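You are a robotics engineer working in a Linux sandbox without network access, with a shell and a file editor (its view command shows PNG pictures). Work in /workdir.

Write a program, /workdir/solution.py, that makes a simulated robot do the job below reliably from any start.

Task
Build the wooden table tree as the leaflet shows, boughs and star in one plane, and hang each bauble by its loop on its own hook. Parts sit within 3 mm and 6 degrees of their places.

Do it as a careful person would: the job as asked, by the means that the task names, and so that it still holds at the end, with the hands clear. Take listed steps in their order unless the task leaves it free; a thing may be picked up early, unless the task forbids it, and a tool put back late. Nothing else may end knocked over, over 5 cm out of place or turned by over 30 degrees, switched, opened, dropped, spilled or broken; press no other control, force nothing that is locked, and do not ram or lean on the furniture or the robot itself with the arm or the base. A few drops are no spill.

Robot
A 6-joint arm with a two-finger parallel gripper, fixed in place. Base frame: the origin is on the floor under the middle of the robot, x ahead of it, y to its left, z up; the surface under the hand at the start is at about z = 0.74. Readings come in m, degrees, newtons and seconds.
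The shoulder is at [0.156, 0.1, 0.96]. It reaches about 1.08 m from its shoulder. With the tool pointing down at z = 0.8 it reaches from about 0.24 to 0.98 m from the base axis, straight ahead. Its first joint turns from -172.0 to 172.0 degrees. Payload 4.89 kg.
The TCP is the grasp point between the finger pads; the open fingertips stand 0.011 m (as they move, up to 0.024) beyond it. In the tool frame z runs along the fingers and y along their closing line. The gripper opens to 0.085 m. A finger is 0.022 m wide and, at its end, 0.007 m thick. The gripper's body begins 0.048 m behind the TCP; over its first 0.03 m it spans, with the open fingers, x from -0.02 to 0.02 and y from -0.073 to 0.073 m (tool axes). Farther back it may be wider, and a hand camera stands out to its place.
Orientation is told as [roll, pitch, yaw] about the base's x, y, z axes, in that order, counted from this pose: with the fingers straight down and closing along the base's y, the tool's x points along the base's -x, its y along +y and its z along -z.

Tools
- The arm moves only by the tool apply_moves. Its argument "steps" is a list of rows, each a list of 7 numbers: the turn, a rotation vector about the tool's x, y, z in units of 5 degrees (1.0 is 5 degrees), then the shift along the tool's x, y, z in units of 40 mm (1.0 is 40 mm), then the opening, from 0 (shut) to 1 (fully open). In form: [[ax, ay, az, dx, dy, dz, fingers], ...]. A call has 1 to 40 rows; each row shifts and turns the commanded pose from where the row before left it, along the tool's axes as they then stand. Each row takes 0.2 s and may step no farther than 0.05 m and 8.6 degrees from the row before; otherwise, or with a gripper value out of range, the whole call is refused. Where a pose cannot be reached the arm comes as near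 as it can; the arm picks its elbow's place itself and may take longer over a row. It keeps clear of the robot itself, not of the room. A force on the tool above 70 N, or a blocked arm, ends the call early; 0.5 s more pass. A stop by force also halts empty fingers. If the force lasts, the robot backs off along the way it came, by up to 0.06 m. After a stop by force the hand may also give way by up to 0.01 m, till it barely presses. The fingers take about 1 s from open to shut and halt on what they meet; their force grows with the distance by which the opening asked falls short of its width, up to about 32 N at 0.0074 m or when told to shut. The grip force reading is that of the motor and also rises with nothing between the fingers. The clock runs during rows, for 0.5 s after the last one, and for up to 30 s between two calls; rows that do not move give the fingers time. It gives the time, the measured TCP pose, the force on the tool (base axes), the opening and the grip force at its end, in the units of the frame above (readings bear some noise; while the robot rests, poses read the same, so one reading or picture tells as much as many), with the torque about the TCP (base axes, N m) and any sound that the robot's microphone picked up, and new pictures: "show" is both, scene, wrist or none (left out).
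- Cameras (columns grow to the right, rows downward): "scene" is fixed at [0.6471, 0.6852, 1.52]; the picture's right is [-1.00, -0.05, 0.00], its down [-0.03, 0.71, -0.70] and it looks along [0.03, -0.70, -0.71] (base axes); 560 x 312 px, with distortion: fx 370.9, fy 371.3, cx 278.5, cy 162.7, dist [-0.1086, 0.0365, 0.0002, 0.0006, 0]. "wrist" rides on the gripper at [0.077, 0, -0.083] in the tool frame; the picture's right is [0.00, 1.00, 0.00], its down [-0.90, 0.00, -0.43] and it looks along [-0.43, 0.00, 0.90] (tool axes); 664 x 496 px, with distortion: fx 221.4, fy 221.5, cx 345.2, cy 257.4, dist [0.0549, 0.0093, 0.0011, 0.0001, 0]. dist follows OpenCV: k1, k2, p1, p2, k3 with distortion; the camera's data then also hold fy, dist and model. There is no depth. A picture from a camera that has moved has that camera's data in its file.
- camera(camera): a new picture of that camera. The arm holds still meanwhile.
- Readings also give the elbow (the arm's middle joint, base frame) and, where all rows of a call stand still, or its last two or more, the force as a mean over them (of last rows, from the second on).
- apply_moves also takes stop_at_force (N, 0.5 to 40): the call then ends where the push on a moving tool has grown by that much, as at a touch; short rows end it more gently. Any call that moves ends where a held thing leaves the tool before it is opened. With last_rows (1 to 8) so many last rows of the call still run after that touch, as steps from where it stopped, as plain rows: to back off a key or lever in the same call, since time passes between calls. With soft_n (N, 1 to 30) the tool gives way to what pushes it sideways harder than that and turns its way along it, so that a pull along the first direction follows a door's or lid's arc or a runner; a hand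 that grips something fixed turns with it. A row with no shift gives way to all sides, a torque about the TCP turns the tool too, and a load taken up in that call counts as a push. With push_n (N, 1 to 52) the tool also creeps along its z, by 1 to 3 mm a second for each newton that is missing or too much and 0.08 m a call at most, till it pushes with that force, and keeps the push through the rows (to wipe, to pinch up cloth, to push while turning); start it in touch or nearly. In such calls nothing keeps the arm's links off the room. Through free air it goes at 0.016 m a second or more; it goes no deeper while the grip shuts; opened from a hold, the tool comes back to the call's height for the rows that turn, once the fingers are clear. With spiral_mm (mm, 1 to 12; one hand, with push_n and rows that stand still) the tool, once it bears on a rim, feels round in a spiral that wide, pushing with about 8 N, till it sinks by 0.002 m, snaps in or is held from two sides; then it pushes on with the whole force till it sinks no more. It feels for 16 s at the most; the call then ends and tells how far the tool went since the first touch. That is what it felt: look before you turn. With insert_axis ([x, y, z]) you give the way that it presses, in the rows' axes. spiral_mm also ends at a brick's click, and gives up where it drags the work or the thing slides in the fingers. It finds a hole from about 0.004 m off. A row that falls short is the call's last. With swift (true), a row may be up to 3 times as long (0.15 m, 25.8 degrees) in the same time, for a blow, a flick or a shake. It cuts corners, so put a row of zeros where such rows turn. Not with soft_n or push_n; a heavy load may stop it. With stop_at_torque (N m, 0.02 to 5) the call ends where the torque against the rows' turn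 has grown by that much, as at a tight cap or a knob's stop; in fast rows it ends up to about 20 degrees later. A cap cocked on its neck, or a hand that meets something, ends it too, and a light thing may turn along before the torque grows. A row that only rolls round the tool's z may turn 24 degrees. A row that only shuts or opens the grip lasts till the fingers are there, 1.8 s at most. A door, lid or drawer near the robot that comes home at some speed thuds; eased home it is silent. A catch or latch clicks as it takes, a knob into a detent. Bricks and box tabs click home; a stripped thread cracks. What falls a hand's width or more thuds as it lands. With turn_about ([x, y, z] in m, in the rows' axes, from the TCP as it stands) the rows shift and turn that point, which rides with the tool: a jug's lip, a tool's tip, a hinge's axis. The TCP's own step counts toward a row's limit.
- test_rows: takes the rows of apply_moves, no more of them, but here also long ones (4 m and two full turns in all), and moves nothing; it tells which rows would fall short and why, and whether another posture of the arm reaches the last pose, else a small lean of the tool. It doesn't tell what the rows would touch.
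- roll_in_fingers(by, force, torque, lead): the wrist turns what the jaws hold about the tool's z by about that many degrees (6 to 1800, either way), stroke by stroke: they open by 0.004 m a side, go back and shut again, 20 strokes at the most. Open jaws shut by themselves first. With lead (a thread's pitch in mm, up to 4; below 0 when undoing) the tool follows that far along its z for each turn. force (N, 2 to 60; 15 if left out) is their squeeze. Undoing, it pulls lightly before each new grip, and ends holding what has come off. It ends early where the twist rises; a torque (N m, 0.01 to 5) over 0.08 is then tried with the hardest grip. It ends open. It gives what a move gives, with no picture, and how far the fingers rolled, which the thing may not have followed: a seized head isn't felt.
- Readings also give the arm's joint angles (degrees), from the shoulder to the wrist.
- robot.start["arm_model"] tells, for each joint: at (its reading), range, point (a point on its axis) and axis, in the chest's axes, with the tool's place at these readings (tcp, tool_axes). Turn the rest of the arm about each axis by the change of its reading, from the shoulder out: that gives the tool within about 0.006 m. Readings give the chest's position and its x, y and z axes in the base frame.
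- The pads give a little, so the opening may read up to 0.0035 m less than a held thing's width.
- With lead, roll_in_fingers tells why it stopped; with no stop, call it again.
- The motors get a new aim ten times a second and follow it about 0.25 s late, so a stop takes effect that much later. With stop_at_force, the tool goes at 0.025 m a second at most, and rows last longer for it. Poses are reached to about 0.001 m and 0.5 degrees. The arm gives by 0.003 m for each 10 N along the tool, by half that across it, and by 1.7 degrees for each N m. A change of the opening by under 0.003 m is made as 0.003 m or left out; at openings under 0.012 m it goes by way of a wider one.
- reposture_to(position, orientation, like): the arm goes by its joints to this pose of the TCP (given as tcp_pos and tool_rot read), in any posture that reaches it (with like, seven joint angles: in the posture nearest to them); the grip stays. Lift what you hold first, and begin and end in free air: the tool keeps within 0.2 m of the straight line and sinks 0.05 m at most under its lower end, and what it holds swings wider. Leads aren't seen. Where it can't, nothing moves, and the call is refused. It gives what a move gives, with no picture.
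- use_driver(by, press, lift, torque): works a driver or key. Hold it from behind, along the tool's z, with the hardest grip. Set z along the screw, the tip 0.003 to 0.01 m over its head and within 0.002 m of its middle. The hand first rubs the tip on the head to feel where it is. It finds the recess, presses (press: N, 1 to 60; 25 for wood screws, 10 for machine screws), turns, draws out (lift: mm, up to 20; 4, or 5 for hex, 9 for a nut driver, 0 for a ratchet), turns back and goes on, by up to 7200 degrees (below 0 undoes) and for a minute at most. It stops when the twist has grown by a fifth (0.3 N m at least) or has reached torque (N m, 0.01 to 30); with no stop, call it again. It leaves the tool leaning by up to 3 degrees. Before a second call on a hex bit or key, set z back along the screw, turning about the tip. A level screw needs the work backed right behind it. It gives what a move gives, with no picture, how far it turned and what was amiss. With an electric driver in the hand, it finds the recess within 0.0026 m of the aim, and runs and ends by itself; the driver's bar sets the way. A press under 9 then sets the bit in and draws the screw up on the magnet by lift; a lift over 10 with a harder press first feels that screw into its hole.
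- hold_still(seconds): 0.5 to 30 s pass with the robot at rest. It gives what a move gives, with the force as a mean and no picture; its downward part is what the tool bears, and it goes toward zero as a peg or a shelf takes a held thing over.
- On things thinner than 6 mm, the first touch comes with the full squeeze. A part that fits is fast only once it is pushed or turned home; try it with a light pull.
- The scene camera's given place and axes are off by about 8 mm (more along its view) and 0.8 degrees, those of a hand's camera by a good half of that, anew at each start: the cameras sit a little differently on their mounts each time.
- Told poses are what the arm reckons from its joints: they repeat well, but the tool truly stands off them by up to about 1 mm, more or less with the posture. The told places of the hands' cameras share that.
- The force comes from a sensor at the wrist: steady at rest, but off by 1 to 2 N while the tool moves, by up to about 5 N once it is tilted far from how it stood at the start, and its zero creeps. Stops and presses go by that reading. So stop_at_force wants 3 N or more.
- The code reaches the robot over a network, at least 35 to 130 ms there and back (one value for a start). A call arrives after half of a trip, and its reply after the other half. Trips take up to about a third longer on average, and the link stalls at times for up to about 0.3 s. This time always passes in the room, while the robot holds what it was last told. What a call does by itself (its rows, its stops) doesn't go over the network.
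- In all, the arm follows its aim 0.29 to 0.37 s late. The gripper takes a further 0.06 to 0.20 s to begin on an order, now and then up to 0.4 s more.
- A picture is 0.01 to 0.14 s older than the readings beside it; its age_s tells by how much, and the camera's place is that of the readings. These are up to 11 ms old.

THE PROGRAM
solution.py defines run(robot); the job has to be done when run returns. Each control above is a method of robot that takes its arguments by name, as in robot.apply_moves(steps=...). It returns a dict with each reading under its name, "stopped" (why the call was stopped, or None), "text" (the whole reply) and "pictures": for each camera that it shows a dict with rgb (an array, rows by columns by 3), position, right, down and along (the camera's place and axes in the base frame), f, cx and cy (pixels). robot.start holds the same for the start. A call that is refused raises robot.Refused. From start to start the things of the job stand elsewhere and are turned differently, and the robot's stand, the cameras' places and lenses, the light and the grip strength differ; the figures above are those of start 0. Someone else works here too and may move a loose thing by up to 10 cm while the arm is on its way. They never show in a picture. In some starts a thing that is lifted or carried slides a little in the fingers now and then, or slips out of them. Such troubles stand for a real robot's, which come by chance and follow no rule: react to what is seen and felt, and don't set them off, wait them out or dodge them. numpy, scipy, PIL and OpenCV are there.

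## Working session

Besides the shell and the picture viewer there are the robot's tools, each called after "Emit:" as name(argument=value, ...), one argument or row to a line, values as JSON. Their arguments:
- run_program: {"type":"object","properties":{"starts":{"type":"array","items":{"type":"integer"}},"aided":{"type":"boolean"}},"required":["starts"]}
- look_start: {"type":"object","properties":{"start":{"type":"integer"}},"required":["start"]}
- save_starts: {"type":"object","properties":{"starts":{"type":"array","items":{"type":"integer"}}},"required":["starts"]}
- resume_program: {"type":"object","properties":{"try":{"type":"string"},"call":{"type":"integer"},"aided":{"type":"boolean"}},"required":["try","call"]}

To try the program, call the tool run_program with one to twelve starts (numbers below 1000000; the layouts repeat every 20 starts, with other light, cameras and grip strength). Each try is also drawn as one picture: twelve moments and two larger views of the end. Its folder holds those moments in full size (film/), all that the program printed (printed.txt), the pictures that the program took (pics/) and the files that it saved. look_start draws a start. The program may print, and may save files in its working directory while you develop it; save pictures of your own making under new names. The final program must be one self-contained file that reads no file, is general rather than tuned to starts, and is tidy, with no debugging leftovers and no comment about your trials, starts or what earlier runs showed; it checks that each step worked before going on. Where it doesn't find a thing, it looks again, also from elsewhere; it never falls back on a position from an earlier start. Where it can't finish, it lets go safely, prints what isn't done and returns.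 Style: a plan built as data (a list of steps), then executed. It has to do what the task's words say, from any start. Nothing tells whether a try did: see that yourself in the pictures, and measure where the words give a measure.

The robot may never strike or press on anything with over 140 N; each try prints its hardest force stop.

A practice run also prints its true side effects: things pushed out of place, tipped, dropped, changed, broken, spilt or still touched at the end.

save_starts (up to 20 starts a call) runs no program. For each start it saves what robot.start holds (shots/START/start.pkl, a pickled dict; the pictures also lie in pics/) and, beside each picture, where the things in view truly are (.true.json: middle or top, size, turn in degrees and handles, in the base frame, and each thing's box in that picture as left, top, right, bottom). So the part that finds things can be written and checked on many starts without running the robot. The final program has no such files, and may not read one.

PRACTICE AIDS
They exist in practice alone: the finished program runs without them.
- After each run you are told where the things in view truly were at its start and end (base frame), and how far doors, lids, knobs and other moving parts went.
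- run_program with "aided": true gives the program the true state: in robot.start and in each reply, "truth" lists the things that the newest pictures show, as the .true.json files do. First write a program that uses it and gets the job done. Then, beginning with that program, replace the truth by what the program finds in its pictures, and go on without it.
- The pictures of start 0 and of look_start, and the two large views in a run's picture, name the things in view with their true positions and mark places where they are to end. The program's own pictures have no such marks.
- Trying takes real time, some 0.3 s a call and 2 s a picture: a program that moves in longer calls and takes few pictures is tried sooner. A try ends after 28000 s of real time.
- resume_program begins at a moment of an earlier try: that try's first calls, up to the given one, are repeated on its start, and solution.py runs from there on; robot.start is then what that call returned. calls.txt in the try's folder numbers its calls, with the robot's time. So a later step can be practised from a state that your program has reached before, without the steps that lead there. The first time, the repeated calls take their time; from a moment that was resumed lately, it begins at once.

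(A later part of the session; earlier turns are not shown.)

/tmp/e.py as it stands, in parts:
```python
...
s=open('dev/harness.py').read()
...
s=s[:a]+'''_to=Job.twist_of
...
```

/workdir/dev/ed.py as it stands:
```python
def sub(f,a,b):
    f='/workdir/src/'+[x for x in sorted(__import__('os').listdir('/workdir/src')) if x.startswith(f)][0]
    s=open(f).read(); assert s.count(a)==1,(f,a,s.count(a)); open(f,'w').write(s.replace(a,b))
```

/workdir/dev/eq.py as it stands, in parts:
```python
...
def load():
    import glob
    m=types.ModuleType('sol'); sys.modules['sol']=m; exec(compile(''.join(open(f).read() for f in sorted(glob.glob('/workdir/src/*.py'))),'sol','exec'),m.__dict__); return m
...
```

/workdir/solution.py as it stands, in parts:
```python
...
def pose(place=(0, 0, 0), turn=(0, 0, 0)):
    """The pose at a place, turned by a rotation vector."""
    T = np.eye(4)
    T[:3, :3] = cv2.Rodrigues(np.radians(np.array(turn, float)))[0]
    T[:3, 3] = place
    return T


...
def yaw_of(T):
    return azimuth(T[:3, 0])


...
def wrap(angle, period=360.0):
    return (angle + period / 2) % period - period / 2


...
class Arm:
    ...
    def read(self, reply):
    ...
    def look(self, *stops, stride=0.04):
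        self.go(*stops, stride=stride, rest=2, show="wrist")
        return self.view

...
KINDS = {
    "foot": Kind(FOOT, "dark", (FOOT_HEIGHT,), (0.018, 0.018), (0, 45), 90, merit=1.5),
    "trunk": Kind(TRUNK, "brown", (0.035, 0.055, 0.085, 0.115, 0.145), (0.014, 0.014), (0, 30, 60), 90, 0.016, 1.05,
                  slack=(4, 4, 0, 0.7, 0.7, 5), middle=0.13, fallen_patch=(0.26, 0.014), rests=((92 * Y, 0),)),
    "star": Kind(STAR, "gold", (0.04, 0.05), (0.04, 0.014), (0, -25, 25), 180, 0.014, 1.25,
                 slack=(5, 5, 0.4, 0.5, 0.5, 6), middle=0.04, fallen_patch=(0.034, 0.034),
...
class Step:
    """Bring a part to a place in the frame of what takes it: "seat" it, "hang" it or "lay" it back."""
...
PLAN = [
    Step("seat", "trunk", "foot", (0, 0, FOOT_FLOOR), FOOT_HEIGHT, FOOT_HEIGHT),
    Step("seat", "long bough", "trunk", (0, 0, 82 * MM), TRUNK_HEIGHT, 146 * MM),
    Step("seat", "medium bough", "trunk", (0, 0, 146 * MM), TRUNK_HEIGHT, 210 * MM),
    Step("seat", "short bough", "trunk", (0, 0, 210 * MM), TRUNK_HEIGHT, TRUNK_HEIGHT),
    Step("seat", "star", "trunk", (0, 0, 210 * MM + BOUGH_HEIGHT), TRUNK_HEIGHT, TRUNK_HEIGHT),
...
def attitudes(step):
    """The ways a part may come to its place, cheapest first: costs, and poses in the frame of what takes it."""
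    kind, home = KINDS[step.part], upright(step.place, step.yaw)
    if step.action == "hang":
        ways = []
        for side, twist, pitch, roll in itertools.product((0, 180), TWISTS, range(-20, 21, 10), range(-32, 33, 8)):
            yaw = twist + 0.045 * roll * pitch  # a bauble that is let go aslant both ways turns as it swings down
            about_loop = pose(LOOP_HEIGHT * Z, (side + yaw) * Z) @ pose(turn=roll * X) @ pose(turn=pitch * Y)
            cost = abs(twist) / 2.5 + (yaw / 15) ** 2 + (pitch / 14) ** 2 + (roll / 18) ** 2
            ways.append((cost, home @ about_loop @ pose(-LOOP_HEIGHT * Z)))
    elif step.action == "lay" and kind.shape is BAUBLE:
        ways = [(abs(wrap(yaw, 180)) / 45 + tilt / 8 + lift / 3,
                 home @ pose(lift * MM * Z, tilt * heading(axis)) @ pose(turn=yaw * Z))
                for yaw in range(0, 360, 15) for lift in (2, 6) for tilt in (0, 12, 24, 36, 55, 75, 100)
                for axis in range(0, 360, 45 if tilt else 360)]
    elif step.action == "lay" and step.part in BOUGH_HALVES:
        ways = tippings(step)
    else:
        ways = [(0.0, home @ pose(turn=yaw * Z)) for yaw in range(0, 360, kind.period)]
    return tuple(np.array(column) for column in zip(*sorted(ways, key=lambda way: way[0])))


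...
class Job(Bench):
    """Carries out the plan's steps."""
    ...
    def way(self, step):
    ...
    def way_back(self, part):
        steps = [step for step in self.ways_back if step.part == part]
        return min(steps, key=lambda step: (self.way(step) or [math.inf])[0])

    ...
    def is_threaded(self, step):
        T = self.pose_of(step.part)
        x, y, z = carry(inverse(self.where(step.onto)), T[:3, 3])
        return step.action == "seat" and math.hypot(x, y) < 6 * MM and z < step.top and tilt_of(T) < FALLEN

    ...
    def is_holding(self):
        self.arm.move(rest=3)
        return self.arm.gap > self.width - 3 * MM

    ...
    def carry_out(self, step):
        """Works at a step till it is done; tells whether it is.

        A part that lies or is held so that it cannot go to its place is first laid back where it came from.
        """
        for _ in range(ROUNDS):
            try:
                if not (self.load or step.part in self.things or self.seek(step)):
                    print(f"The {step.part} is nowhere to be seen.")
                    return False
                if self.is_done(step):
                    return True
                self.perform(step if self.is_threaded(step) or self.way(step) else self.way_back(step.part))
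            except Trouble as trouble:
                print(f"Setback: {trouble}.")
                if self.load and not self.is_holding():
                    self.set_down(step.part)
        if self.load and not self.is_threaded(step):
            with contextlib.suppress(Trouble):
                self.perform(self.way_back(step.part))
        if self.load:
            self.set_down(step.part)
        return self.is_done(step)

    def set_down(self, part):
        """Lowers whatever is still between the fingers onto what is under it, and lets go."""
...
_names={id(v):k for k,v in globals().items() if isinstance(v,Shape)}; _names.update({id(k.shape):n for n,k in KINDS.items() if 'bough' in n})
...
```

```bash
cd /workdir && sed -n 85,135p src/i_job.py && cat src/h_bench.py
```

```text
        return is_near(T, home, 7 * MM, 6) and abs(T[2, 3] - home[2, 3]) < 3.5 * MM

    def is_holding(self):
        self.arm.move(rest=3)
        return self.arm.gap > self.width - 3 * MM

    def lose(self, part):
        self.last_seen[part] = self.pose_of(part)[:3, 3]
        self.things.pop(part, None)

    def seek(self, step):
        """Looks for a lost part, first in its place or holder if it was lost there; tells whether it was found."""
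        kind, lost_at = KINDS[step.part], self.last_seen[step.part]
        for move in [step] + [back for back in self.ways_back if back.part == step.part and kind.shape is not BAUBLE]:
            home = self.where(move.onto) @ upright(move.place, move.yaw)
            if norm(home[:2, 3] - lost_at[:2]) < 0.05:
                self.note(step.part, home, move.onto)
                views = self.views_round(carry(home, kind.middle * Z), 0.1 + kind.middle)
                del self.things[step.part]
                views = self.screened(views)
                turned, asides = [home @ pose(turn=yaw * Z) for yaw in range(-75, 91, 15)], np.arange(-18, 19, 3)
                heights = np.arange(0, max(move.top - move.place[2], 0) / MM + 5, 2)
                starts = [T for spans in ((0, 0, heights), (asides, asides, 0))
                          for T in scan(kind.shape, turned, views, (*spans, 0, 0, (-5, 0, 5)))]
                found = best_fit(kind.shape, starts, views, (3, 3, 2, 4, 4, 5))
                if is_seen(kind.shape, found):
                    self.note(step.part, found.pose, move.onto)
                    return True
        searched = []
        for place in [lost_at] + [carry(self.where(move.onto), move.place) for move in (PLAN[0], *self.ways_back)]:
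            if all(norm(place[:2] - other[:2]) > 0.15 for other in searched):
                searched.append(place)
                if self.find_fallen(step.part, place):
                    return True
        return False

    def check_load(self, name, *views):
        """Measures how the part sits in the fingers, where it may have slid."""
        shape, held = self.load
        if self.arm.gap < self.width - 3 * MM:
            raise Trouble(f"the {name} has slipped")
        views = [view.behind(*self.others()).from_tool() for view in views]
        slack = {BAUBLE: (1, 1.5, 2, 6, 1.5, 4), TRUNK: (2, 2, 0.7, 2, 0.7, 2)}.get(shape, (0.5, 2, 0.4, 2, 0.5, 2))
        plumb = 0 if shape is BAUBLE else azimuth(self.arm.pose[2, [2, 0]])
        about = pose(carry(held, 0 * Z if shape is TRUNK else KINDS[name].middle * Z), plumb * Y)

        def merit(found):
            """Wooden parts mostly slide down and baubles along the fingers; they may swing as they go."""
            slide = inverse(about) @ found.pose @ inverse(held) @ about
            swing = {TRUNK: 22, BAUBLE: 50}.get(shape, 100)
            return found.support - (slide[0, 3] / 0.01) ** 2 - (norm(turn_of(slide)) / swing) ** 2


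# ---------------------------------------------------------------- what is where

SEEN = 0.62  # the share of a thing's edges that the pictures must bear out
LOOKOUT = 1.15  # a height well above everything on the table
# hand poses for pictures, told from the foot and from the leaflet: ahead, left, z, yaw, lean
FOOT_VIEWS = ((-0.03, -0.14, 1.10, -50, 10), (-0.08, 0, 1.12, 25, 25), (0.03, 0.18, 1.12, -30, 15))
LEAFLET_VIEWS = ((-0.03, 0.13, 1.08, 0, 0), (-0.03, -0.13, 1.08, 0, 0), (-0.03, -0.12, 1.07, 65, 20),
                 (-0.07, 0, 1.07, 0, 30), (-0.03, 0.12, 1.07, -65, 20), (0, 0, 1.09, 100, -10), (0, 0, 1.09, -90, -10))
SIDES = (-50, 0, 50, -90, 90, 25, -25)  # from where to look at a place, in the order of choice


def is_seen(shape, found):
    return found.support > SEEN - 0.12 * (shape is BAUBLE)


def facing(T, *turns):
    """The sides from which to look at a thing: first those at these angles to its length."""
    return (*(wrap(yaw_of(T) - bearing(T[:3, 3]) + turn, 180) for turn in turns), *SIDES)


class Bench:
    """Keeps track of the things on the table and in the hand, and moves the hand among them."""

    def __init__(self, robot):
        self.arm = Arm(robot)
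        self.things = {"table": (TABLETOP, pose((0, 0, TABLE)))}
        self.carriers = collections.defaultdict(lambda: "table")  # what each thing rests on
        self.load = None  # the shape in the hand, with its pose in the tool frame

    def where(self, name):
        return self.things[name][1]

    def note(self, name, T, carrier="table"):
        self.things[name], self.carriers[name] = (KINDS[name].shape, T), carrier

    def put(self, name, T):
        """Notes a new pose for a thing, and takes along what rests on it."""
        change = T @ inverse(self.where(name))
        self.things[name] = (self.things[name][0], T)
        for other in self.things:
            if self.carriers[other] == name:
                self.put(other, change @ self.where(other))

    def base_of(self, name):
        return name if self.carriers[name] == "table" else self.base_of(self.carriers[name])

    def others(self, *names):
        return [thing for name, thing in self.things.items() if name not in names]

    def is_clear(self, *stops, margin=2 * MM):
        return Room(self.others()).gaps(path(*stops, stride=FINE), self.arm.opening_now, self.load).min() > margin

    def way_to(self, goal, margin=0.0):
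        if self.is_clear(goal, margin=margin):
            return route(self.others(), self.arm.pose, goal, self.arm.opening_now, self.load)

    def look_from_first(self, goals, margin):
        """A list with the picture from the first of these poses that the arm can get to, if any."""
        stops = next(filter(None, (self.way_to(goal, margin) for goal in goals)), None)
        return [self.arm.look(*stops)] if stops else []

    def clear_way_to(self, goal):
        stops = self.way_to(goal)
        if stops is None:
            raise Trouble("there is no clear way")
        return stops

    def glances(self, middle, *asides):
        """Goes to a pose and takes pictures from beside it, as far as there is room."""
        stops, views = self.clear_way_to(middle), []
        for aside in asides:
            spots = [middle @ pose(aside * share * Y) for share in (1, 0.7, -1, 0.4)]
            views.append(self.arm.look(*stops, next((spot for spot in spots if self.is_clear(middle, spot)), middle)))
            stops = []
        return views

    def peeks(self, middle, name, point):
        """Pictures from both sides of a pose, from where most of a thing shows round a point on it."""
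        shape, T = self.things[name]

        def outlook(tool):
            view, = self.screened([self.arm.view.foreseen(tool, self.arm.opening_now)], name)
            index, _, _, weights = marks_in_sight(view, shape, T)
            detour = max(apart(middle, tool)[0], 0.045)
            return weights @ np.exp(-norm(shape.points[index] - point) / 0.04 - detour / 0.12)

        views = []
        for side in (1, -1):
            spots = [shifted(middle @ pose((0, side * aside, -back)), up * Z)
                     for aside in (0.045, 0.02, 0.075) for back in (0, 0.03) for up in (0, 0.03, 0.06)]
            views += self.look_from_first(sorted(spots, key=outlook, reverse=True), 0.006)
        return views or self.glances(middle, 0.0)

    def views_from(self, frame, table):
        views = []
        for ahead, left, z, yaw, lean in table:
            goals = [frame @ tool_pose((ahead - back, left, z - frame[2, 3]), yaw, lean) for back in (0, 0.08)]
            views += self.look_from_first(goals, 0.015)
        return views

    def views_round(self, place, distance=0.28, sides=SIDES, count=3):
        """Pictures of a place from the first of these sides that the arm can get to, looking past the load."""
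        views, asides = [], (0.12, -0.12) if self.load else (0,)
        for side in sides:
            goals = (tool_pose(place, bearing(place) + side, lean) @ pose((-0.05, aside, -distance - extra))
                     for extra in (0, 0.06, 0.12) for lean in (25, 10, 40) for aside in asides)
            if len(views) < count:
                views += self.look_from_first(goals, 0.02)
        return views

    def screened(self, views, *names):
        """The views with all but the named things in the way."""
        return [view.behind(*self.others(*names), *([(self.load[0], view.tool @ self.load[1])] if self.load else []))
                for view in views]

    def measure(self, name, views, slack, turns=(0,), height=0.0):
        """Fits a thing to the views near where it is thought to be; tells whether it is there.

        The slack is about a point at some height in the thing.
        """
        shape, T = self.things[name]
        starts, about = [T @ pose(turn=turn * Z) for turn in turns], upright(carry(T, height * Z), yaw_of(T))
        found = best_fit(shape, starts, self.screened(views, name), slack, about=about)
        if is_seen(shape, found):
            self.put(name, found.pose)
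        return is_seen(shape, found)

    def follow(self, name):
        """Looks for a thing that has been shifted with all it stands on; tells whether it was found."""
        base = self.base_of(name)
        T, group = self.where(base), [other for other in self.things if self.base_of(other) == base]
        whole = joined([(shape, inverse(T) @ P) for shape, P in map(self.things.get, group) if shape is not BAUBLE])
        views = self.screened(self.views_round(carry(T, whole.points[:, 2].max() / 2 * Z)), *group)
        shifts, about = np.arange(-114, 115, 3), upright(T[:3, 3], yaw_of(T))
        turned = [about @ pose(turn=turn * Z) @ inverse(about) @ T for turn in range(-20, 21, 5)]
        starts = [T] + scan(whole, turned, views, (shifts, shifts, 0, 0, 0, 0), about, 16)
        found = best_fit(whole, starts, views, (4, 4, 0.5, 0, 0, 4))
        if is_seen(whole, found) and not is_near(T, found.pose, 2 * MM, 1.5):
            self.put(base, found.pose)
        return is_seen(whole, found)

    def find_fallen(self, name, around):
        """Looks for a part that lies loose near a place, and notes it; tells whether it was found."""
        kind, levels = KINDS[name], TABLE + np.array([0, BOARD_HEIGHT, FOOT_HEIGHT])
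        length, overview = kind.fallen_patch[0], self.screened(self.views_round(np.r_[around[:2], TABLE]))
        for spot in sightings(kind, overview, levels, around, 0.35)[:3]:
            views = self.screened(self.views_round(spot[:3, 3], 0.08 + length / 2))
            for closer in sightings(kind, views, levels, spot[:3, 3], 0.05 + length / 2)[:1]:
                found = max((fit_fallen(kind, views, shifted(closer, -down * Z)) for down in {0, closer[2, 3] - TABLE}),
                            key=lambda one: one.support)
                lacks_loop = (kind.shape is BAUBLE
                              and not is_seen(BAUBLE, fit(LOOP, found.pose, views, (0, 0, 0, 2, 2, 2), (2, 2))))
                if found.support > SEEN and not lacks_loop:
                    self.note(name, found.pose)
                    return True
        return False

    def survey(self):
        """Finds the foot, checks the camera's mount on the leaflet's print, and finds the other things."""
        arm = self.arm
        scene, views = View(arm.reply["pictures"]["scene"]), [arm.view]
        arm.opening = 0.05
        arm.move(shifted(arm.pose, (LOOKOUT - arm.pose[2, 3]) * Z))
        for swing in (0, 25, 50, 75, 10, -25, -50, -75):
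            yaw = bearing(scene.at_height([scene.middle], TABLE)[0]) + swing
            views += self.views_from(upright(SHOULDER, yaw), [(0.47, 0, LOOKOUT, 0, 10)])
            foot = find(KINDS["foot"], views[-1:], SHOULDER + 0.55 * heading(yaw), 0.45, TABLE, sure=False)
            if foot is not None:
                break
        else:
            raise Trouble("the foot is nowhere to be seen")
        centre = np.r_[foot[:2, 3], TABLE]
        overview = [views[-1]] + self.views_from(upright(centre, bearing(centre)), FOOT_VIEWS)
        views += overview[1:]
        for sides in ((), (-60, 0, 60), (-100, 100, 30)):
            views += self.views_round(centre, 0.36, sides)
            leaflet = find_leaflet(calibrate(views)[1], centre)
            if leaflet is not None:
                break
        else:
            raise Trouble("the leaflet is nowhere to be seen")
        self.things["leaflet"] = (LEAFLET, leaflet)
        views += self.views_from(leaflet @ pose(turn=90 * Z), LEAFLET_VIEWS)
        arm.mount, points = calibrate(views)
        for view in views:
            view.camera = view.told @ arm.mount
        if (leaflet := find_leaflet(points, centre)) is not None:
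            self.things["leaflet"] = (LEAFLET, leaflet)
        for name in ("foot", "trunk", *BOUGH_HALVES, "board"):
            looks = itertools.chain([overview], (self.views_round(centre, 0.32, sides) for sides in (SIDES, SIDES[3:])))
            if not any(self.recognise(name, views, centre) for views in looks):
                raise Trouble(f"the {name} is nowhere to be seen")

    def recognise(self, name, views, around, reach=0.55):
        """Looks through the views for a thing as it is laid out, and notes it with all that comes with it."""
        if name == "board":
            T = find_board(views, around, reach)
        else:
            T = find(KINDS[name], views, around, reach, TABLE + HOLDER_FLOOR * (name == "trunk"), 8)
        if T is None:
            return False
        if name == "board":
            self.things[name] = (BOARD, T)
            for colour, x, y in PACKING:
                part = "star" if colour == "gold" else f"{colour} bauble {1 + (x > 0)}"
                self.note(part, T @ pose((x, y, BOARD_HEIGHT + (BALL_RADIUS - BALL_SUNK) * (part != "star"))), name)
        elif name == "trunk":
            self.things["holder"] = (HOLDER, shifted(T, -HOLDER_FLOOR * Z))
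            self.note(name, T, "holder")
        else:
            self.note(name, T)
        return True
```

```bash
cd /workdir && cat dev/harness.py && ls runs | tail -20 && cat runs/044_start253/printed.txt | tail -20; grep -n "silver" runs/044_start253/trace.txt | tail -40 | cut -c1-220
```

```text
import pickle as _pickle, time as _time, traceback as _tb
np.set_printoptions(precision=2,suppress=True,linewidth=200)
_trace=open('trace.txt','w')
def _t(*a): print(*a,file=_trace,flush=True)
def _sp(T): return f"{np.round(T[:3,3]*1000,2)} yaw {yaw_of(T):.2f} up {np.round(np.degrees(T[:2,2]),2)}"
class _Spy:
    def __init__(s,robot): s._r=robot; s.log=[dict(robot.start,call='start',n=0)]; s.start=robot.start; s.Refused=robot.Refused; s.n=0; s.seen={}; s.fits=[]
    def __getattr__(s,name):
        f=getattr(s._r,name)
        def call(**kw):
            r=f(**kw); s.n+=1
            s.log.append(dict(r,call=name,n=s.n,args={k:v for k,v in kw.items()}))
            opts={k:v for k,v in kw.items() if k!='steps'}
            if name=='apply_moves': _t(f"    #{s.n} t={r['time']} {len(kw['steps'])}r {opts or ''} {np.round(np.array(r['tcp_pos'])*1000,1)} F{r['contact_force']} gap {r['finger_gap']} {r['stopped'] or ''} {[v for k,v in r.items() if k.startswith('out of reach')] or ''} {r.get('sound') or ''}")
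            return r
        return call
_names={id(v):k for k,v in globals().items() if isinstance(v,Shape)}; _names.update({id(k.shape):n for n,k in KINDS.items() if 'bough' in n})
_fit=fit; _depth=[0]
def fit(shape,T,views,slack,*a,**k):
    f=_fit(shape,T,views,slack,*a,**k)
    if not _depth[0]:
        D=inverse(T)@f.pose; _t(f"  fit{len(SPY.fits)} {_names.get(id(shape))} v{len(views)} sup {f.support:.2f} moved {D[:3,3]*1000} {turn_of(D)} -> {_sp(f.pose)}")
        SPY.fits.append(dict(shape=_names.get(id(shape)),T=T,slack=slack,a=a,k=k,pose=f.pose,support=f.support,views=[(v.n,v.camera,[(_names.get(id(s)),P) for s,P in v.blockers[1:]]) for v in views]))
    return f
_bf=best_fit
def best_fit(shape,starts,views,slack,*a,merit=lambda f:f.support,**k):
    starts=list(starts); _depth[0]+=1
    try: fs=[fit(shape,T,views,slack,*a,**k) for T in starts]
    finally: _depth[0]-=1
    return fit(shape,starts[int(np.argmax([merit(f) for f in fs]))],views,slack,*a,**k)
_vi=View.__init__
def _vinit(self,*a,**k): _vi(self,*a,**k); self.n=SPY.n
View.__init__=_vinit
def _quiet(f):
    def g(*a,**k):
        _depth[0]+=1; t=_time.time()
        try: r=f(*a,**k)
        finally: _depth[0]-=1
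        _t(f"  {f.__name__} {_names.get(id(getattr(a[0],'shape',None)),'')} {'None' if r is None else _sp(r) if isinstance(r,np.ndarray) else ''} {_time.time()-t:.1f}s"); return r
    return g
find,find_board,find_leaflet=_quiet(find),_quiet(find_board),_quiet(find_leaflet)
_bw=best_way
def best_way(step,things,holds):
    t=_time.time(); r=_bw(step,things,holds)
    if _depth[0]: return r
    _t(f"  way {step.action} {step.part} {'None' if r is None else f'cost {r[0]:.2f} lean {180-tilt_of(r[1].tool):.0f} grip {r[1].tool[:3,3]*1000} att {turn_of(r[2])}'} {_time.time()-t:.1f}s"); return r
def _traced(cls,name):
    f=getattr(cls,name)
    def g(self,*a,**k):
        _t(f"== {name} {getattr(a[0],'part',a[0] if isinstance(a[0],str) else '') if a else ''} after #{SPY.n}")
        try: return f(self,*a,**k)
        except Trouble as e: _t(f"!! {name}: {e}"); raise
    setattr(cls,name,g)
for _n in ('survey','take','seat','hang','let_go','lay','seek','follow','find_fallen','fallen_since','set_down'):
    if hasattr(Job,_n): _traced(Job,_n)
_cp=Job.choose_plane
def _cpq(self):
    _depth[0]+=1
    try: _cp(self)
    finally: _depth[0]-=1
Job.choose_plane=_cpq
_cl=Job.check_load
def _clq(self,name,*views):
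    h=self.load[1]; r=_cl(self,name,*views); D=inverse(h)@self.load[1]; _t(f"  load {'SLID' if abs(D[2,3])>.002 else ''} {D[:3,3]*1000} {turn_of(D)}"); return r
Job.check_load=_clq
_run=run
def run(robot):
    spy=_Spy(robot); globals()['SPY']=spy; t=_time.time()
    try: _run(spy)
    except Exception: _t(_tb.format_exc()); raise
    finally:
        _pickle.dump(spy.log,open('log.pkl','wb')); _pickle.dump(spy.fits,open('fits.pkl','wb')); _t(f'real {_time.time()-t:.0f}s cpu {_time.process_time():.0f}s')
_sg=sightings
def sightings(*a,**k):
    t=_time.time(); r=_sg(*a,**k); _t('  sightings',[_sp(T) for T in r[:4]],f'{_time.time()-t:.1f}s'); return r
_ji=Job.__init__
def _jinit(self,robot): _ji(self,robot); globals()['JOB']=self
Job.__init__=_jinit
_mv=Arm.move
def _mvq(self,*stops,**k):
    if stops and 'stop_at_force' not in k:
        P=path(self.pose,*stops,stride=.005); things=list(JOB.things.items()); names=[n for n,(s,_) in things for _ in s.bulk]+['joints']
        g=Room([t for _,t in things]).all_gaps(P,self.opening_now,JOB.load); lim=np.minimum(g[0]-1.5*MM,MM); lim[-1]=-.02
        bad=np.flatnonzero((g<lim).any(0))
        if len(bad): _t(f"~~ tight #{SPY.n+1}",sorted({(names[b],round(g[0,b]*1000),round(g[:,b].min()*1000)) for b in bad})[:4],len(P))
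    return _mv(self,*stops,**k)
Arm.move=_mvq
_to=Job.twist_of
def _toq(self,step):
    n=SPY.n; r=_to(self,step); _t(f'  twist {step.part} {r:.1f} ok True views {list(range(n,SPY.n+1))}'); return r
Job.twist_of=_toq
_sq=squaring
def squaring(name,things,twist):
    t=_time.time(); r=_sq(name,things,twist)
    _t('  squaring',name,f'{twist:.1f}',None if r is None else Rotation.from_matrix((inverse(upright((0,0,0),yaw_of(things[name][1])))@r[0])[:3,:3]@np.diag([-1,1,-1.])).as_euler('ZXY',degrees=True).round(),f'{_time.time()-t:.1f}s'); return r
squaring.__wrapped__=_sq
042_start211
042_start213
042_start216
042_start218
043_start221
043_start222
043_start223
043_start225
043_start228
043_start229
043_start230
043_start231
043_start233
043_start239
044_start243
044_start245
044_start248
044_start249
044_start250
044_start253
Setback: the silver bauble 1's loop is off the line of its hook.
Setback: the silver bauble 1 cannot be brought to its place.
Setback: the silver bauble 1 cannot be brought to its place.
Setback: the silver bauble 1 cannot be brought to its place.
Setback: the silver bauble 1 cannot be brought to its place.
Setback: the silver bauble 1 cannot be brought to its place.
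Setback: the silver bauble 1 cannot be brought to its place.
Setback: the silver bauble 1 cannot be brought to its place.
Not done: silver bauble 1
400:  way lay silver bauble 1 None 0.1s
401:== lay silver bauble 1 after #177
402:  way lay silver bauble 1 None 0.1s
403:!! lay: the silver bauble 1 cannot be brought to its place
405:  way hang silver bauble 1 None 0.2s
406:  way lay silver bauble 1 None 0.1s
407:== lay silver bauble 1 after #178
408:  way lay silver bauble 1 None 0.2s
409:!! lay: the silver bauble 1 cannot be brought to its place
411:  way hang silver bauble 1 None 0.2s
412:  way lay silver bauble 1 None 0.1s
413:== lay silver bauble 1 after #179
414:  way lay silver bauble 1 None 0.1s
415:!! lay: the silver bauble 1 cannot be brought to its place
417:  way hang silver bauble 1 None 0.2s
418:  way lay silver bauble 1 None 0.1s
419:== lay silver bauble 1 after #180
420:  way lay silver bauble 1 None 0.1s
421:!! lay: the silver bauble 1 cannot be brought to its place
423:  way hang silver bauble 1 None 0.2s
424:  way lay silver bauble 1 None 0.1s
425:== lay silver bauble 1 after #181
426:  way lay silver bauble 1 None 0.1s
427:!! lay: the silver bauble 1 cannot be brought to its place
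429:  way lay silver bauble 1 None 0.1s
430:== lay silver bauble 1 after #182
431:  way lay silver bauble 1 None 0.2s
432:!! lay: the silver bauble 1 cannot be brought to its place
433:== set_down silver bauble 1 after #182
438:  way hang silver bauble 2 cost -1.09 lean 30 grip [-4.89  0.   18.03] att [  7.66 -10.23  -4.28] 0.2s
439:== take silver bauble 2 after #186
440:  way hang silver bauble 2 cost -1.09 lean 30 grip [-4.89  0.   18.03] att [  7.66 -10.23  -4.28] 0.1s
450:== hang silver bauble 2 after #192
451:  way hang silver bauble 2 cost -1.27 lean 31 grip [-4.69  0.01 18.23] att [  7.66 -10.23  -4.28] 0.0s
459:  way hang silver bauble 2 cost -1.28 lean 32 grip [-4.77  1.25 17.21] att [  7.66 -10.23  -4.28] 0.0s
471:== let_go silver bauble 2 after #197
475:== straighten silver bauble 2 after #199
480:  twist silver bauble 2 -5.2 ok True views [199, 200, 201]
481:  squaring silver bauble 2 -5.2 [ -0.   8. -30.] 0.1s
492:  twist silver bauble 2 -0.2 ok True views [207, 208, 209]
```

```bash
cd /workdir && cat dev/replay.py; cat src/f_arm.py; grep -n "way hang" runs/044_start253/trace.txt | awk '!s[$4$5$6]++' | cut -c1-200; sed -n 345,400p runs/044_start253/trace.txt | cut -c1-200; grep -n "BALL_SUNK\|^BOARD\|POCKET" src/b_shapes.py
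```

```text
import sys,pickle,os,types
# replays a logged run through its own solution.py and saves every route() question
def load(run):
    src=open(f'/workdir/runs/{run}/solution.py').read().split('\nimport pickle as _pickle')[0]
    m=types.ModuleType('sol'); sys.modules['sol']=m; exec(compile(src,'sol','exec'),m.__dict__); return m
class Done(Exception): pass
class Fake:
    class Refused(Exception): pass
    def __init__(s,run): s.L=pickle.load(open(f'/workdir/runs/{run}/log.pkl','rb')); s.start=s.L[0]; s.n=0
    def __getattr__(s,name):
        def call(**kw):
            s.n+=1
            if s.n>=len(s.L): raise Done
            return s.L[s.n]
        return call
if __name__=='__main__':
  for run in sys.argv[1:]:
    m=load(run); R=Fake(run); Q=[]; r0=m.route
    names={id(v):k for k,v in m.__dict__.items() if isinstance(v,m.Shape)}; names.update({id(k.shape):n for n,k in m.KINDS.items() if 'bough' in n})
    def route(things,start,goal,gap,load):
        r=r0(things,start,goal,gap,load); Q.append(dict(n=R.n,things=[(names[id(s)],T) for s,T in things],start=start,goal=goal,gap=gap,load=load and (names[id(load[0])],load[1]),ok=r is not None)); return r
    m.route=route
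    try: m.run(R)
    except Done: pass
    pickle.dump(Q,open(f'/workdir/runs/{run}/routes.pkl','wb'))


# ---------------------------------------------------------------- moving

FULLY_OPEN = 0.085
TOUCH = 3.5  # newtons


class Arm:
    """The robot's calls, in terms of poses; view is the hand camera's latest picture."""

    def __init__(self, robot):
        self.robot, self.mount, self.opening = robot, np.eye(4), FULLY_OPEN
        self.read(robot.start)

    def read(self, reply):
        self.reply, self.gap = reply, reply["finger_gap"]
        self.stopped = reply["stopped"] or next((key for key in reply if key.startswith("out of reach")), None)
        self.pose = pose(reply["tcp_pos"])
        turn = Rotation.from_euler("xyz", reply["tool_rot"], degrees=True)
        self.pose[:3, :3] = turn.as_matrix() @ np.diag([-1.0, 1.0, -1.0])
        if "wrist" in reply.get("pictures", {}):
            self.view = View(reply["pictures"]["wrist"], self.mount, self.pose, self.gap)

    @property
    def opening_now(self):
        """The gap that the fingers have or are about to have."""
        return self.opening or self.gap

    def move(self, *stops, stride=0.04, rest=0, show=None, **options):
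        """Goes straight from stop to stop, then rests for some rows; tells whether nothing stopped it."""
        poses = [self.pose]
        for stop in stops:
            poses += [poses[-1]] * (len(poses) > 1) + list(line(poses[-1], stop, stride, turn=8.0))
        poses += [poses[-1]] * rest
        steps = [inverse(A) @ B for A, B in zip(poses, poses[1:])]
        rows = [[*(turn_of(step) / 5).tolist(), *(step[:3, 3] / 0.04).tolist(), self.opening / FULLY_OPEN]
                for step in steps]
        for first in range(0, len(rows), 40):
            if show and first + 40 >= len(rows):
                options["show"] = show
            try:
                self.read(self.robot.apply_moves(steps=rows[first:first + 40], **options))
            except self.robot.Refused as refusal:
                raise Trouble(f"a move was refused: {refusal}") from refusal
            if self.stopped:
                return False
        return True

    def go(self, *stops, **options):
        """A move through free air."""
        if not self.move(*stops, **options):
            raise Trouble(self.stopped)

    def feel(self, *stops, stride, force=TOUCH, **options):
        """A move that ends at a touch; tells whether it got all the way."""
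        if not self.move(*stops, stride=stride, stop_at_force=force, **options) and "force" not in self.stopped:
            raise Trouble(self.stopped)
        return not self.stopped

    def look(self, *stops, stride=0.04):
        self.go(*stops, stride=stride, rest=2, show="wrist")
        return self.view

    def fingers(self, opening):
        self.opening = opening
        self.move(rest=2)
230:  way hang red bauble 1 cost -1.10 lean 30 grip [-4.89  0.   18.03] att [  15.67  -11.73 -174.63] 0.1s
297:  way hang red bauble 2 cost -5.25 lean 30 grip [-4.82 -0.85 18.03] att [ 13.27 -21.78 -16.95] 0.2s
352:  way hang silver bauble 1 cost -2.66 lean 30 grip [-4.89  0.   18.03] att [  16.31  -22.86 -169.19] 0.1s
438:  way hang silver bauble 2 cost -1.09 lean 30 grip [-4.89  0.   18.03] att [  7.66 -10.23  -4.28] 0.2s
493:  way hang blue bauble 1 cost 0.17 lean 35 grip [-6.03 -2.19 17.7 ] att [  15.67  -11.73 -174.63] 0.3s
536:  way hang blue bauble 2 cost 0.24 lean 30 grip [-4.89  0.   18.03] att [0. 0. 0.] 0.1s
    #161 t=457.1 2r  [ 395.4 -466.3  819.9] F[-1.6, 0.1, -0.2] gap 0.0424   
    #162 t=459.6 8r {'show': 'wrist'} [ 418.4 -445.7  870.6] F[-1.8, 0.1, -0.5] gap 0.0424   
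    #163 t=461.5 6r {'show': 'wrist'} [ 454.5 -516.8  881.7] F[-1.5, 0.8, -0.7] gap 0.0424   
    #164 t=463.6 7r {'show': 'wrist'} [ 383.1 -375.   859.9] F[-1.2, -0.1, 0.1] gap 0.0424   
  fit94 BAUBLE v3 sup 0.75 moved [ 1.5   2.18 -1.28] [ 0.15 -0.64 -2.31] -> [ 391.37 -470.83  800.83] yaw -165.37 up [0.52 0.58]
  fit95 LOOP v6 sup 0.72 moved [-0.19 -0.12  0.17] [ 0.05 -0.1   0.72] -> [ 391.52 -470.67  801.  ] yaw -164.64 up [0.61 0.65]
  twist red bauble 2 -1.6 ok True views [162, 163, 164]
  way hang silver bauble 1 cost -2.66 lean 30 grip [-4.89  0.   18.03] att [  16.31  -22.86 -169.19] 0.1s
== take silver bauble 1 after #164
  way hang silver bauble 1 cost -2.66 lean 30 grip [-4.89  0.   18.03] att [  16.31  -22.86 -169.19] 0.1s
    #165 t=468.6 18r {'show': 'wrist'} [  89.  -387.7  844.5] F[-1.7, -0.5, 0.3] gap 0.0424   
    #166 t=470.1 4r {'show': 'wrist'} [  88.5 -432.8  843.6] F[-1.5, 0.5, -0.2] gap 0.0424   
  fit96 BAUBLE v2 sup 0.87 moved [ 0.95 -0.32 -0.08] [-0.07  0.82 -0.06] -> [  83.14 -432.75  775.92] yaw 179.84 up [-0.82 -0.07]
    #167 t=473.9 15r {'stop_at_force': 3.5, 'show': 'wrist'} [  88.2 -432.8  794.6] F[-1.2, -0.6, 0.2] gap 0.0424   
  fit97 BAUBLE v1 sup 0.87 moved [ 0.18 -0.07  0.28] [0.18 0.11 0.03] -> [  82.95 -432.68  776.2 ] yaw 179.87 up [-0.92  0.11]
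  fit98 BAUBLE v3 sup 0.84 moved [-0.2  -0.08  0.33] [ 0.12 -0.32  0.04] -> [  83.33 -432.66  776.25] yaw 179.88 up [-0.5   0.05]
    #168 t=475.5 2r  [  88.3 -432.7  794.9] F[-1.6, 0.1, 1.4] gap 0.0281   
    #169 t=477.5 6r  [  88.3 -433.3  844.7] F[-1.3, -0.3, -0.5] gap 0.0281   
== hang silver bauble 1 after #169
  way hang silver bauble 1 cost -2.84 lean 31 grip [-5.03 -0.06 18.31] att [  16.31  -22.86 -169.19] 0.0s
    #170 t=494.1 40r  [ 178.4 -486.5 1100.5] F[0.3, -0.1, 0.9] gap 0.0275   
    #171 t=496.0 6r {'show': 'wrist'} [ 130.8 -501.4  972.5] F[0.3, 0.2, 1.0] gap 0.0275   
    #172 t=497.8 5r {'show': 'wrist'} [ 149.9 -571.2  921.1] F[0.0, 0.4, 0.6] gap 0.0275   
  fit99 BAUBLE v2 sup 0.35 moved [ 0.16 -0.53  0.19] [-1.04  0.04 -0.  ] -> [ 4.82 -0.53 18.22] yaw 179.97 up [-29.36   1.25]
  fit100 BALL v2 sup 0.58 moved [-0.56 -0.14  0.12] [-0.  0.  0.] -> [ 5.47 -0.14 11.91] yaw 179.96 up [-29.34   0.21]
  fit101 BAUBLE v2 sup 0.59 moved [-0.67  0.01  0.37] [ 2.88  0.16 -0.01] -> [ 5.86 -0.18 11.25] yaw 179.96 up [-29.06  -9.62]
  load SLID [-4.3  -0.2   5.64] [ 9.88  0.16 -0.  ]
  fit102 medium bough v2 sup 0.83 moved [0.65 0.3  0.2 ] [-0.82  0.2  -1.02] -> [ 272.55 -506.05  892.73] yaw -164.31 up [0.14 0.02]
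  way hang silver bauble 1 cost 2.26 lean 32 grip [-0.77  2.3  12.45] att [   0.53  -12.21 -174.59] 0.1s
    #173 t=504.7 27r {'stop_at_force': 5.0, 'show': 'wrist'} [ 150.8 -536.4  894. ] F[-0.3, 0.9, 0.9] gap 0.0275   
  fit103 BAUBLE v1 sup 0.51 moved [-0.6   0.09  2.49] [-0.5   0.11  0.01] -> [ 5.1  -0.51  8.83] yaw 179.92 up [-29.19  -9.13]
  fit104 BALL v1 sup 0.80 moved [-0.14 -0.3   0.46] [-0. -0.  0.] -> [ 5.77 -0.55  7.83] yaw 179.96 up [-29.06  -9.62]
  fit105 BAUBLE v1 sup 0.71 moved [-0.12  0.01  0.1 ] [-0.72  0.13  0.12] -> [ 5.82 -0.56  7.69] yaw 179.79 up [-29.23  -8.91]
  load SLID [-1.8   0.14  3.1 ] [-0.72  0.13  0.12]
!! hang: the silver bauble 1's loop is off the line of its hook
    #174 t=506.2 3r  [ 150.8 -536.5  894.1] F[0.0, 0.9, 1.0] gap 0.0275   
  way hang silver bauble 1 cost 6.04 lean 32 grip [1.02 2.04 9.38] att [  0.65  24.64 175.31] 0.3s
== hang silver bauble 1 after #174
  way hang silver bauble 1 cost 6.04 lean 32 grip [1.02 2.04 9.38] att [  0.65  24.64 175.31] 0.2s
    #175 t=508.8 7r {'show': 'wrist'} [ 169.4 -605.2  940.6] F[0.5, 0.5, 0.5] gap 0.0275   
  fit106 BAUBLE v1 sup 0.57 moved [-0.39  0.55  2.61] [ 2.9   0.04 -0.06] -> [ 4.77 -0.42  5.21] yaw 179.85 up [-29.   -11.76]
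  fit107 BALL v1 sup 0.77 moved [-0.22  0.23  0.8 ] [-0.  0. -0.] -> [ 5.58 -0.45  3.87] yaw 179.79 up [-29.23  -8.91]
  fit108 BAUBLE v1 sup 0.80 moved [-0.11 -0.01  0.09] [ 1.04  0.07 -0.09] -> [ 5.63 -0.48  3.74] yaw 179.88 up [-29.2   -9.94]
  load SLID [-1.88  0.62  3.42] [ 1.04  0.07 -0.09]
  fit109 medium bough v1 sup 0.84 moved [-0.53 -0.8   0.09] [-0.21  0.14  0.65] -> [ 272.84 -505.14  892.82] yaw -163.66 up [ 0.07 -0.22]
  way hang silver bauble 1 None 0.2s
!! hang: the silver bauble 1 cannot be brought to its place
    #176 t=510.5 3r  [ 169.3 -605.2  940.6] F[0.3, 0.5, 0.7] gap 0.0275   
  way hang silver bauble 1 None 0.2s
  way lay silver bauble 1 None 0.2s
== lay silver bauble 1 after #176
  way lay silver bauble 1 None 0.1s
!! lay: the silver bauble 1 cannot be brought to its place
    #177 t=512.3 3r  [ 169.3 -605.2  940.6] F[0.3, 0.7, 0.6] gap 0.0275   
  way hang silver bauble 1 None 0.2s
  way lay silver bauble 1 None 0.1s
112:BOARD_HEIGHT, BALL_RADIUS, BALL_SUNK = 26 * MM, 14 * MM, 4 * MM
196:BOARD = Shape().box(116, 250, 0, 26, spacing=6)
```

```bash
cd /workdir && cat > /tmp/e1.py <<'EOF'
exec(open('dev/ed.py').read())
sub('g_', "for lift in (2, 6) for tilt", "for lift in (2, 6, 10, 14) for tilt")
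sub('i_', """                if self.load and not self.is_holding():
                    self.set_down(step.part)
""", """                if self.load and not (self.is_holding() and self.can_go_on(step)):
                    self.set_down(step.part)
""")
sub('i_', """    def lose(self, part):
""", """    def can_go_on(self, step):
        return self.is_threaded(step) or self.way(step) or self.way(self.way_back(step.part))

    def lose(self, part):
""")
EOF
python /tmp/e1.py; awk 'length>120' src/*.py
mkdir -p /tmp/rp && cat > dev/t85.py <<'EOF'
# replays run 044_start253 up to a call and pickles the job's state
import sys,os,pickle,types,numpy as np
run,N=sys.argv[1],int(sys.argv[2]); os.chdir('/tmp/rp')
src=open(f'/workdir/runs/{run}/solution.py').read()
m=types.ModuleType('sol'); sys.modules['sol']=m; exec(compile(src,'sol','exec'),m.__dict__)
want={}
for l in open(f'/workdir/runs/{run}/trace.txt'):
    if l.startswith('  way hang') and 'att' in l:
        p=' '.join(l.split()[2:5]); want.setdefault(p,np.array(l.split('att [')[1].split(']')[0].split(),float))
for p,a in want.items():
    y=m.wrap(m.yaw_of(m.pose(turn=a)),180); m._tw[p]=min((0,-5,5,-10,10,-20,20),key=lambda w:abs(w-y)); print(p,y,m._tw[p])
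class Done(BaseException): pass
class Fake:
    class Refused(Exception): pass
    def __init__(s): s.L=pickle.load(open(f'/workdir/runs/{run}/log.pkl','rb')); s.start=s.L[0]; s.n=0
    def __getattr__(s,name):
        def call(**kw):
            if s.n>=N: raise Done
            s.n+=1
            if len(kw['steps'])!=len(s.L[s.n]['args']['steps']): print('diverged',s.n)
            return s.L[s.n]
        return call
try: m.run(Fake())
except Done: pass
J=m.JOB
S=dict(things={k:(m._names[id(s)],T) for k,(s,T) in J.things.items()},carriers=dict(J.carriers),load=J.load and (m._names[id(J.load[0])],J.load[1]),width=J.width,mount=J.arm.mount,opening=J.arm.opening,
  ways_back=[m.dataclasses.astuple(s) for s in J.ways_back])
pickle.dump(S,open('/workdir/dev/state.pkl','wb')); print(S['load'],list(S['things']))
EOF
time python dev/t85.py 044_start253 176
```

```text
red bauble 1 5.007949254461266 5
red bauble 2 -20.12479317917709 -20
silver bauble 1 9.98439228715668 10
silver bauble 2 -5.002072850096596 -5
blue bauble 1 5.007949254461266 5
blue bauble 2 0.0 0
Setback: the silver bauble 1's loop is off the line of its hook.
Setback: the silver bauble 1 cannot be brought to its place.
Setback: the silver bauble 1 cannot be brought to its place.
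('BAUBLE', array([[-0.86, -0.09, -0.51,  0.01],
       [ 0.  ,  0.98, -0.17, -0.  ],
       [ 0.52, -0.15, -0.84,  0.  ],
       [ 0.  ,  0.  ,  0.  ,  1.  ]])) ['table', 'leaflet', 'foot', 'holder', 'board', 'silver bauble 2', 'blue bauble 1', 'blue bauble 2', 'trunk', 'long bough', 'medium bough', 'short bough', 'star', 'red bauble 1', 'red bauble 2']
real	1m22.748s
user	1m21.892s
sys	0m1.553s
```

```bash
cd /workdir && cat > dev/resume.py <<'EOF'

# ---- experiment: go on from a pickled state
def _run(robot):
    S=_pickle.load(open('/workdir/dev/state.pkl','rb')); sh={v:k for k,v in _names.items()}
    objs={id(v):v for v in list(globals().values())+[k.shape for k in KINDS.values()] if isinstance(v,Shape)}
    job=Job(robot); job.things={k:(objs[sh[s]],T) for k,(s,T) in S['things'].items()}; job.carriers.update(S['carriers'])
    job.load=S['load'] and (objs[sh[S['load'][0]]],S['load'][1]); job.width=S['width']; job.arm.mount=S['mount']; job.arm.opening=S['opening']
    job.ways_back=[Step(*s) for s in S['ways_back']]
    job.arm.look(job.arm.pose)
    print(job.carry_out(PLAN[7]))
EOF
cat src/*.py dev/harness.py dev/resume.py > solution.py; python -c "import ast;ast.parse(open('solution.py').read())"; sed -n 172,180p runs/044_start253/calls.txt | cut -c1-150
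```

```text
172 497.8 s apply_moves
173 504.7 s apply_moves
174 506.2 s apply_moves
175 508.8 s apply_moves
176 510.5 s apply_moves
177 512.3 s apply_moves
178 514.1 s apply_moves
179 515.9 s apply_moves
180 517.6 s apply_moves
```

Emit:
resume_program(
  try="044_start253",
  call=176,
)

```text
start 253: the program ran to its end; ended at 656 s after 37 calls; force stops 0; side effects: none; picture: runs/045_start253/film.png
truly, at the start (base frame, m): round tree foot middle [0.273, -0.503, 0.758], turned -162.0 degrees; stepped tree trunk middle [0.474, -0.698, 0.878], turned -168.0 degrees; tree star middle [0.054, -0.553, 0.802], turned 180.0 degrees; long fir bough middle [0.577, -0.542, 0.757], turned 97.0 degrees; looped red bauble middle [0.084, -0.376, 0.785], turned 180.0 degrees; looped red bauble middle [0.024, -0.376, 0.785], turned 180.0 degrees; medium fir bough middle [0.506, -0.512, 0.757], turned -95.0 degrees; looped silver bauble middle [0.084, -0.432, 0.785], turned 180.0 degrees; looped silver bauble middle [0.024, -0.432, 0.785], turned 180.0 degrees; short fir bough middle [0.424, -0.469, 0.757], turned -102.0 degrees; looped blue bauble middle [0.084, -0.488, 0.785], turned 180.0 degrees; looped blue bauble middle [0.024, -0.488, 0.785], turned 180.0 degrees; dimpled bauble board middle [0.054, -0.461, 0.753], turned 180.0 degrees
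truly, at the end (base frame, m): round tree foot middle [0.273, -0.505, 0.758], turned -163.0 degrees; stepped tree trunk middle [0.273, -0.505, 0.879], turned -164.0 degrees; long fir bough middle [0.273, -0.505, 0.845], turned -163.0 degrees; looped red bauble middle [0.154, -0.541, 0.81], turned 16.0 degrees; looped red bauble middle [0.392, -0.47, 0.81], turned -164.0 degrees; medium fir bough middle [0.274, -0.505, 0.909], turned 15.0 degrees; looped silver bauble middle [0.184, -0.529, 0.874], turned 17.0 degrees; looped silver bauble middle [0.024, -0.432, 0.785], turned 180.0 degrees; short fir bough middle [0.273, -0.505, 0.973], turned 16.0 degrees; looped blue bauble middle [0.084, -0.488, 0.785], turned 180.0 degrees; looped blue bauble middle [0.024, -0.488, 0.785], turned 180.0 degrees; tree leaflet middle [0.167, -0.782, 0.873], turned 177.0 degrees; dimpled bauble board middle [0.054, -0.461, 0.753], turned 180.0 degrees; trunk holder block middle [0.474, -0.698, 0.755], turned -168.0 degrees
True
```

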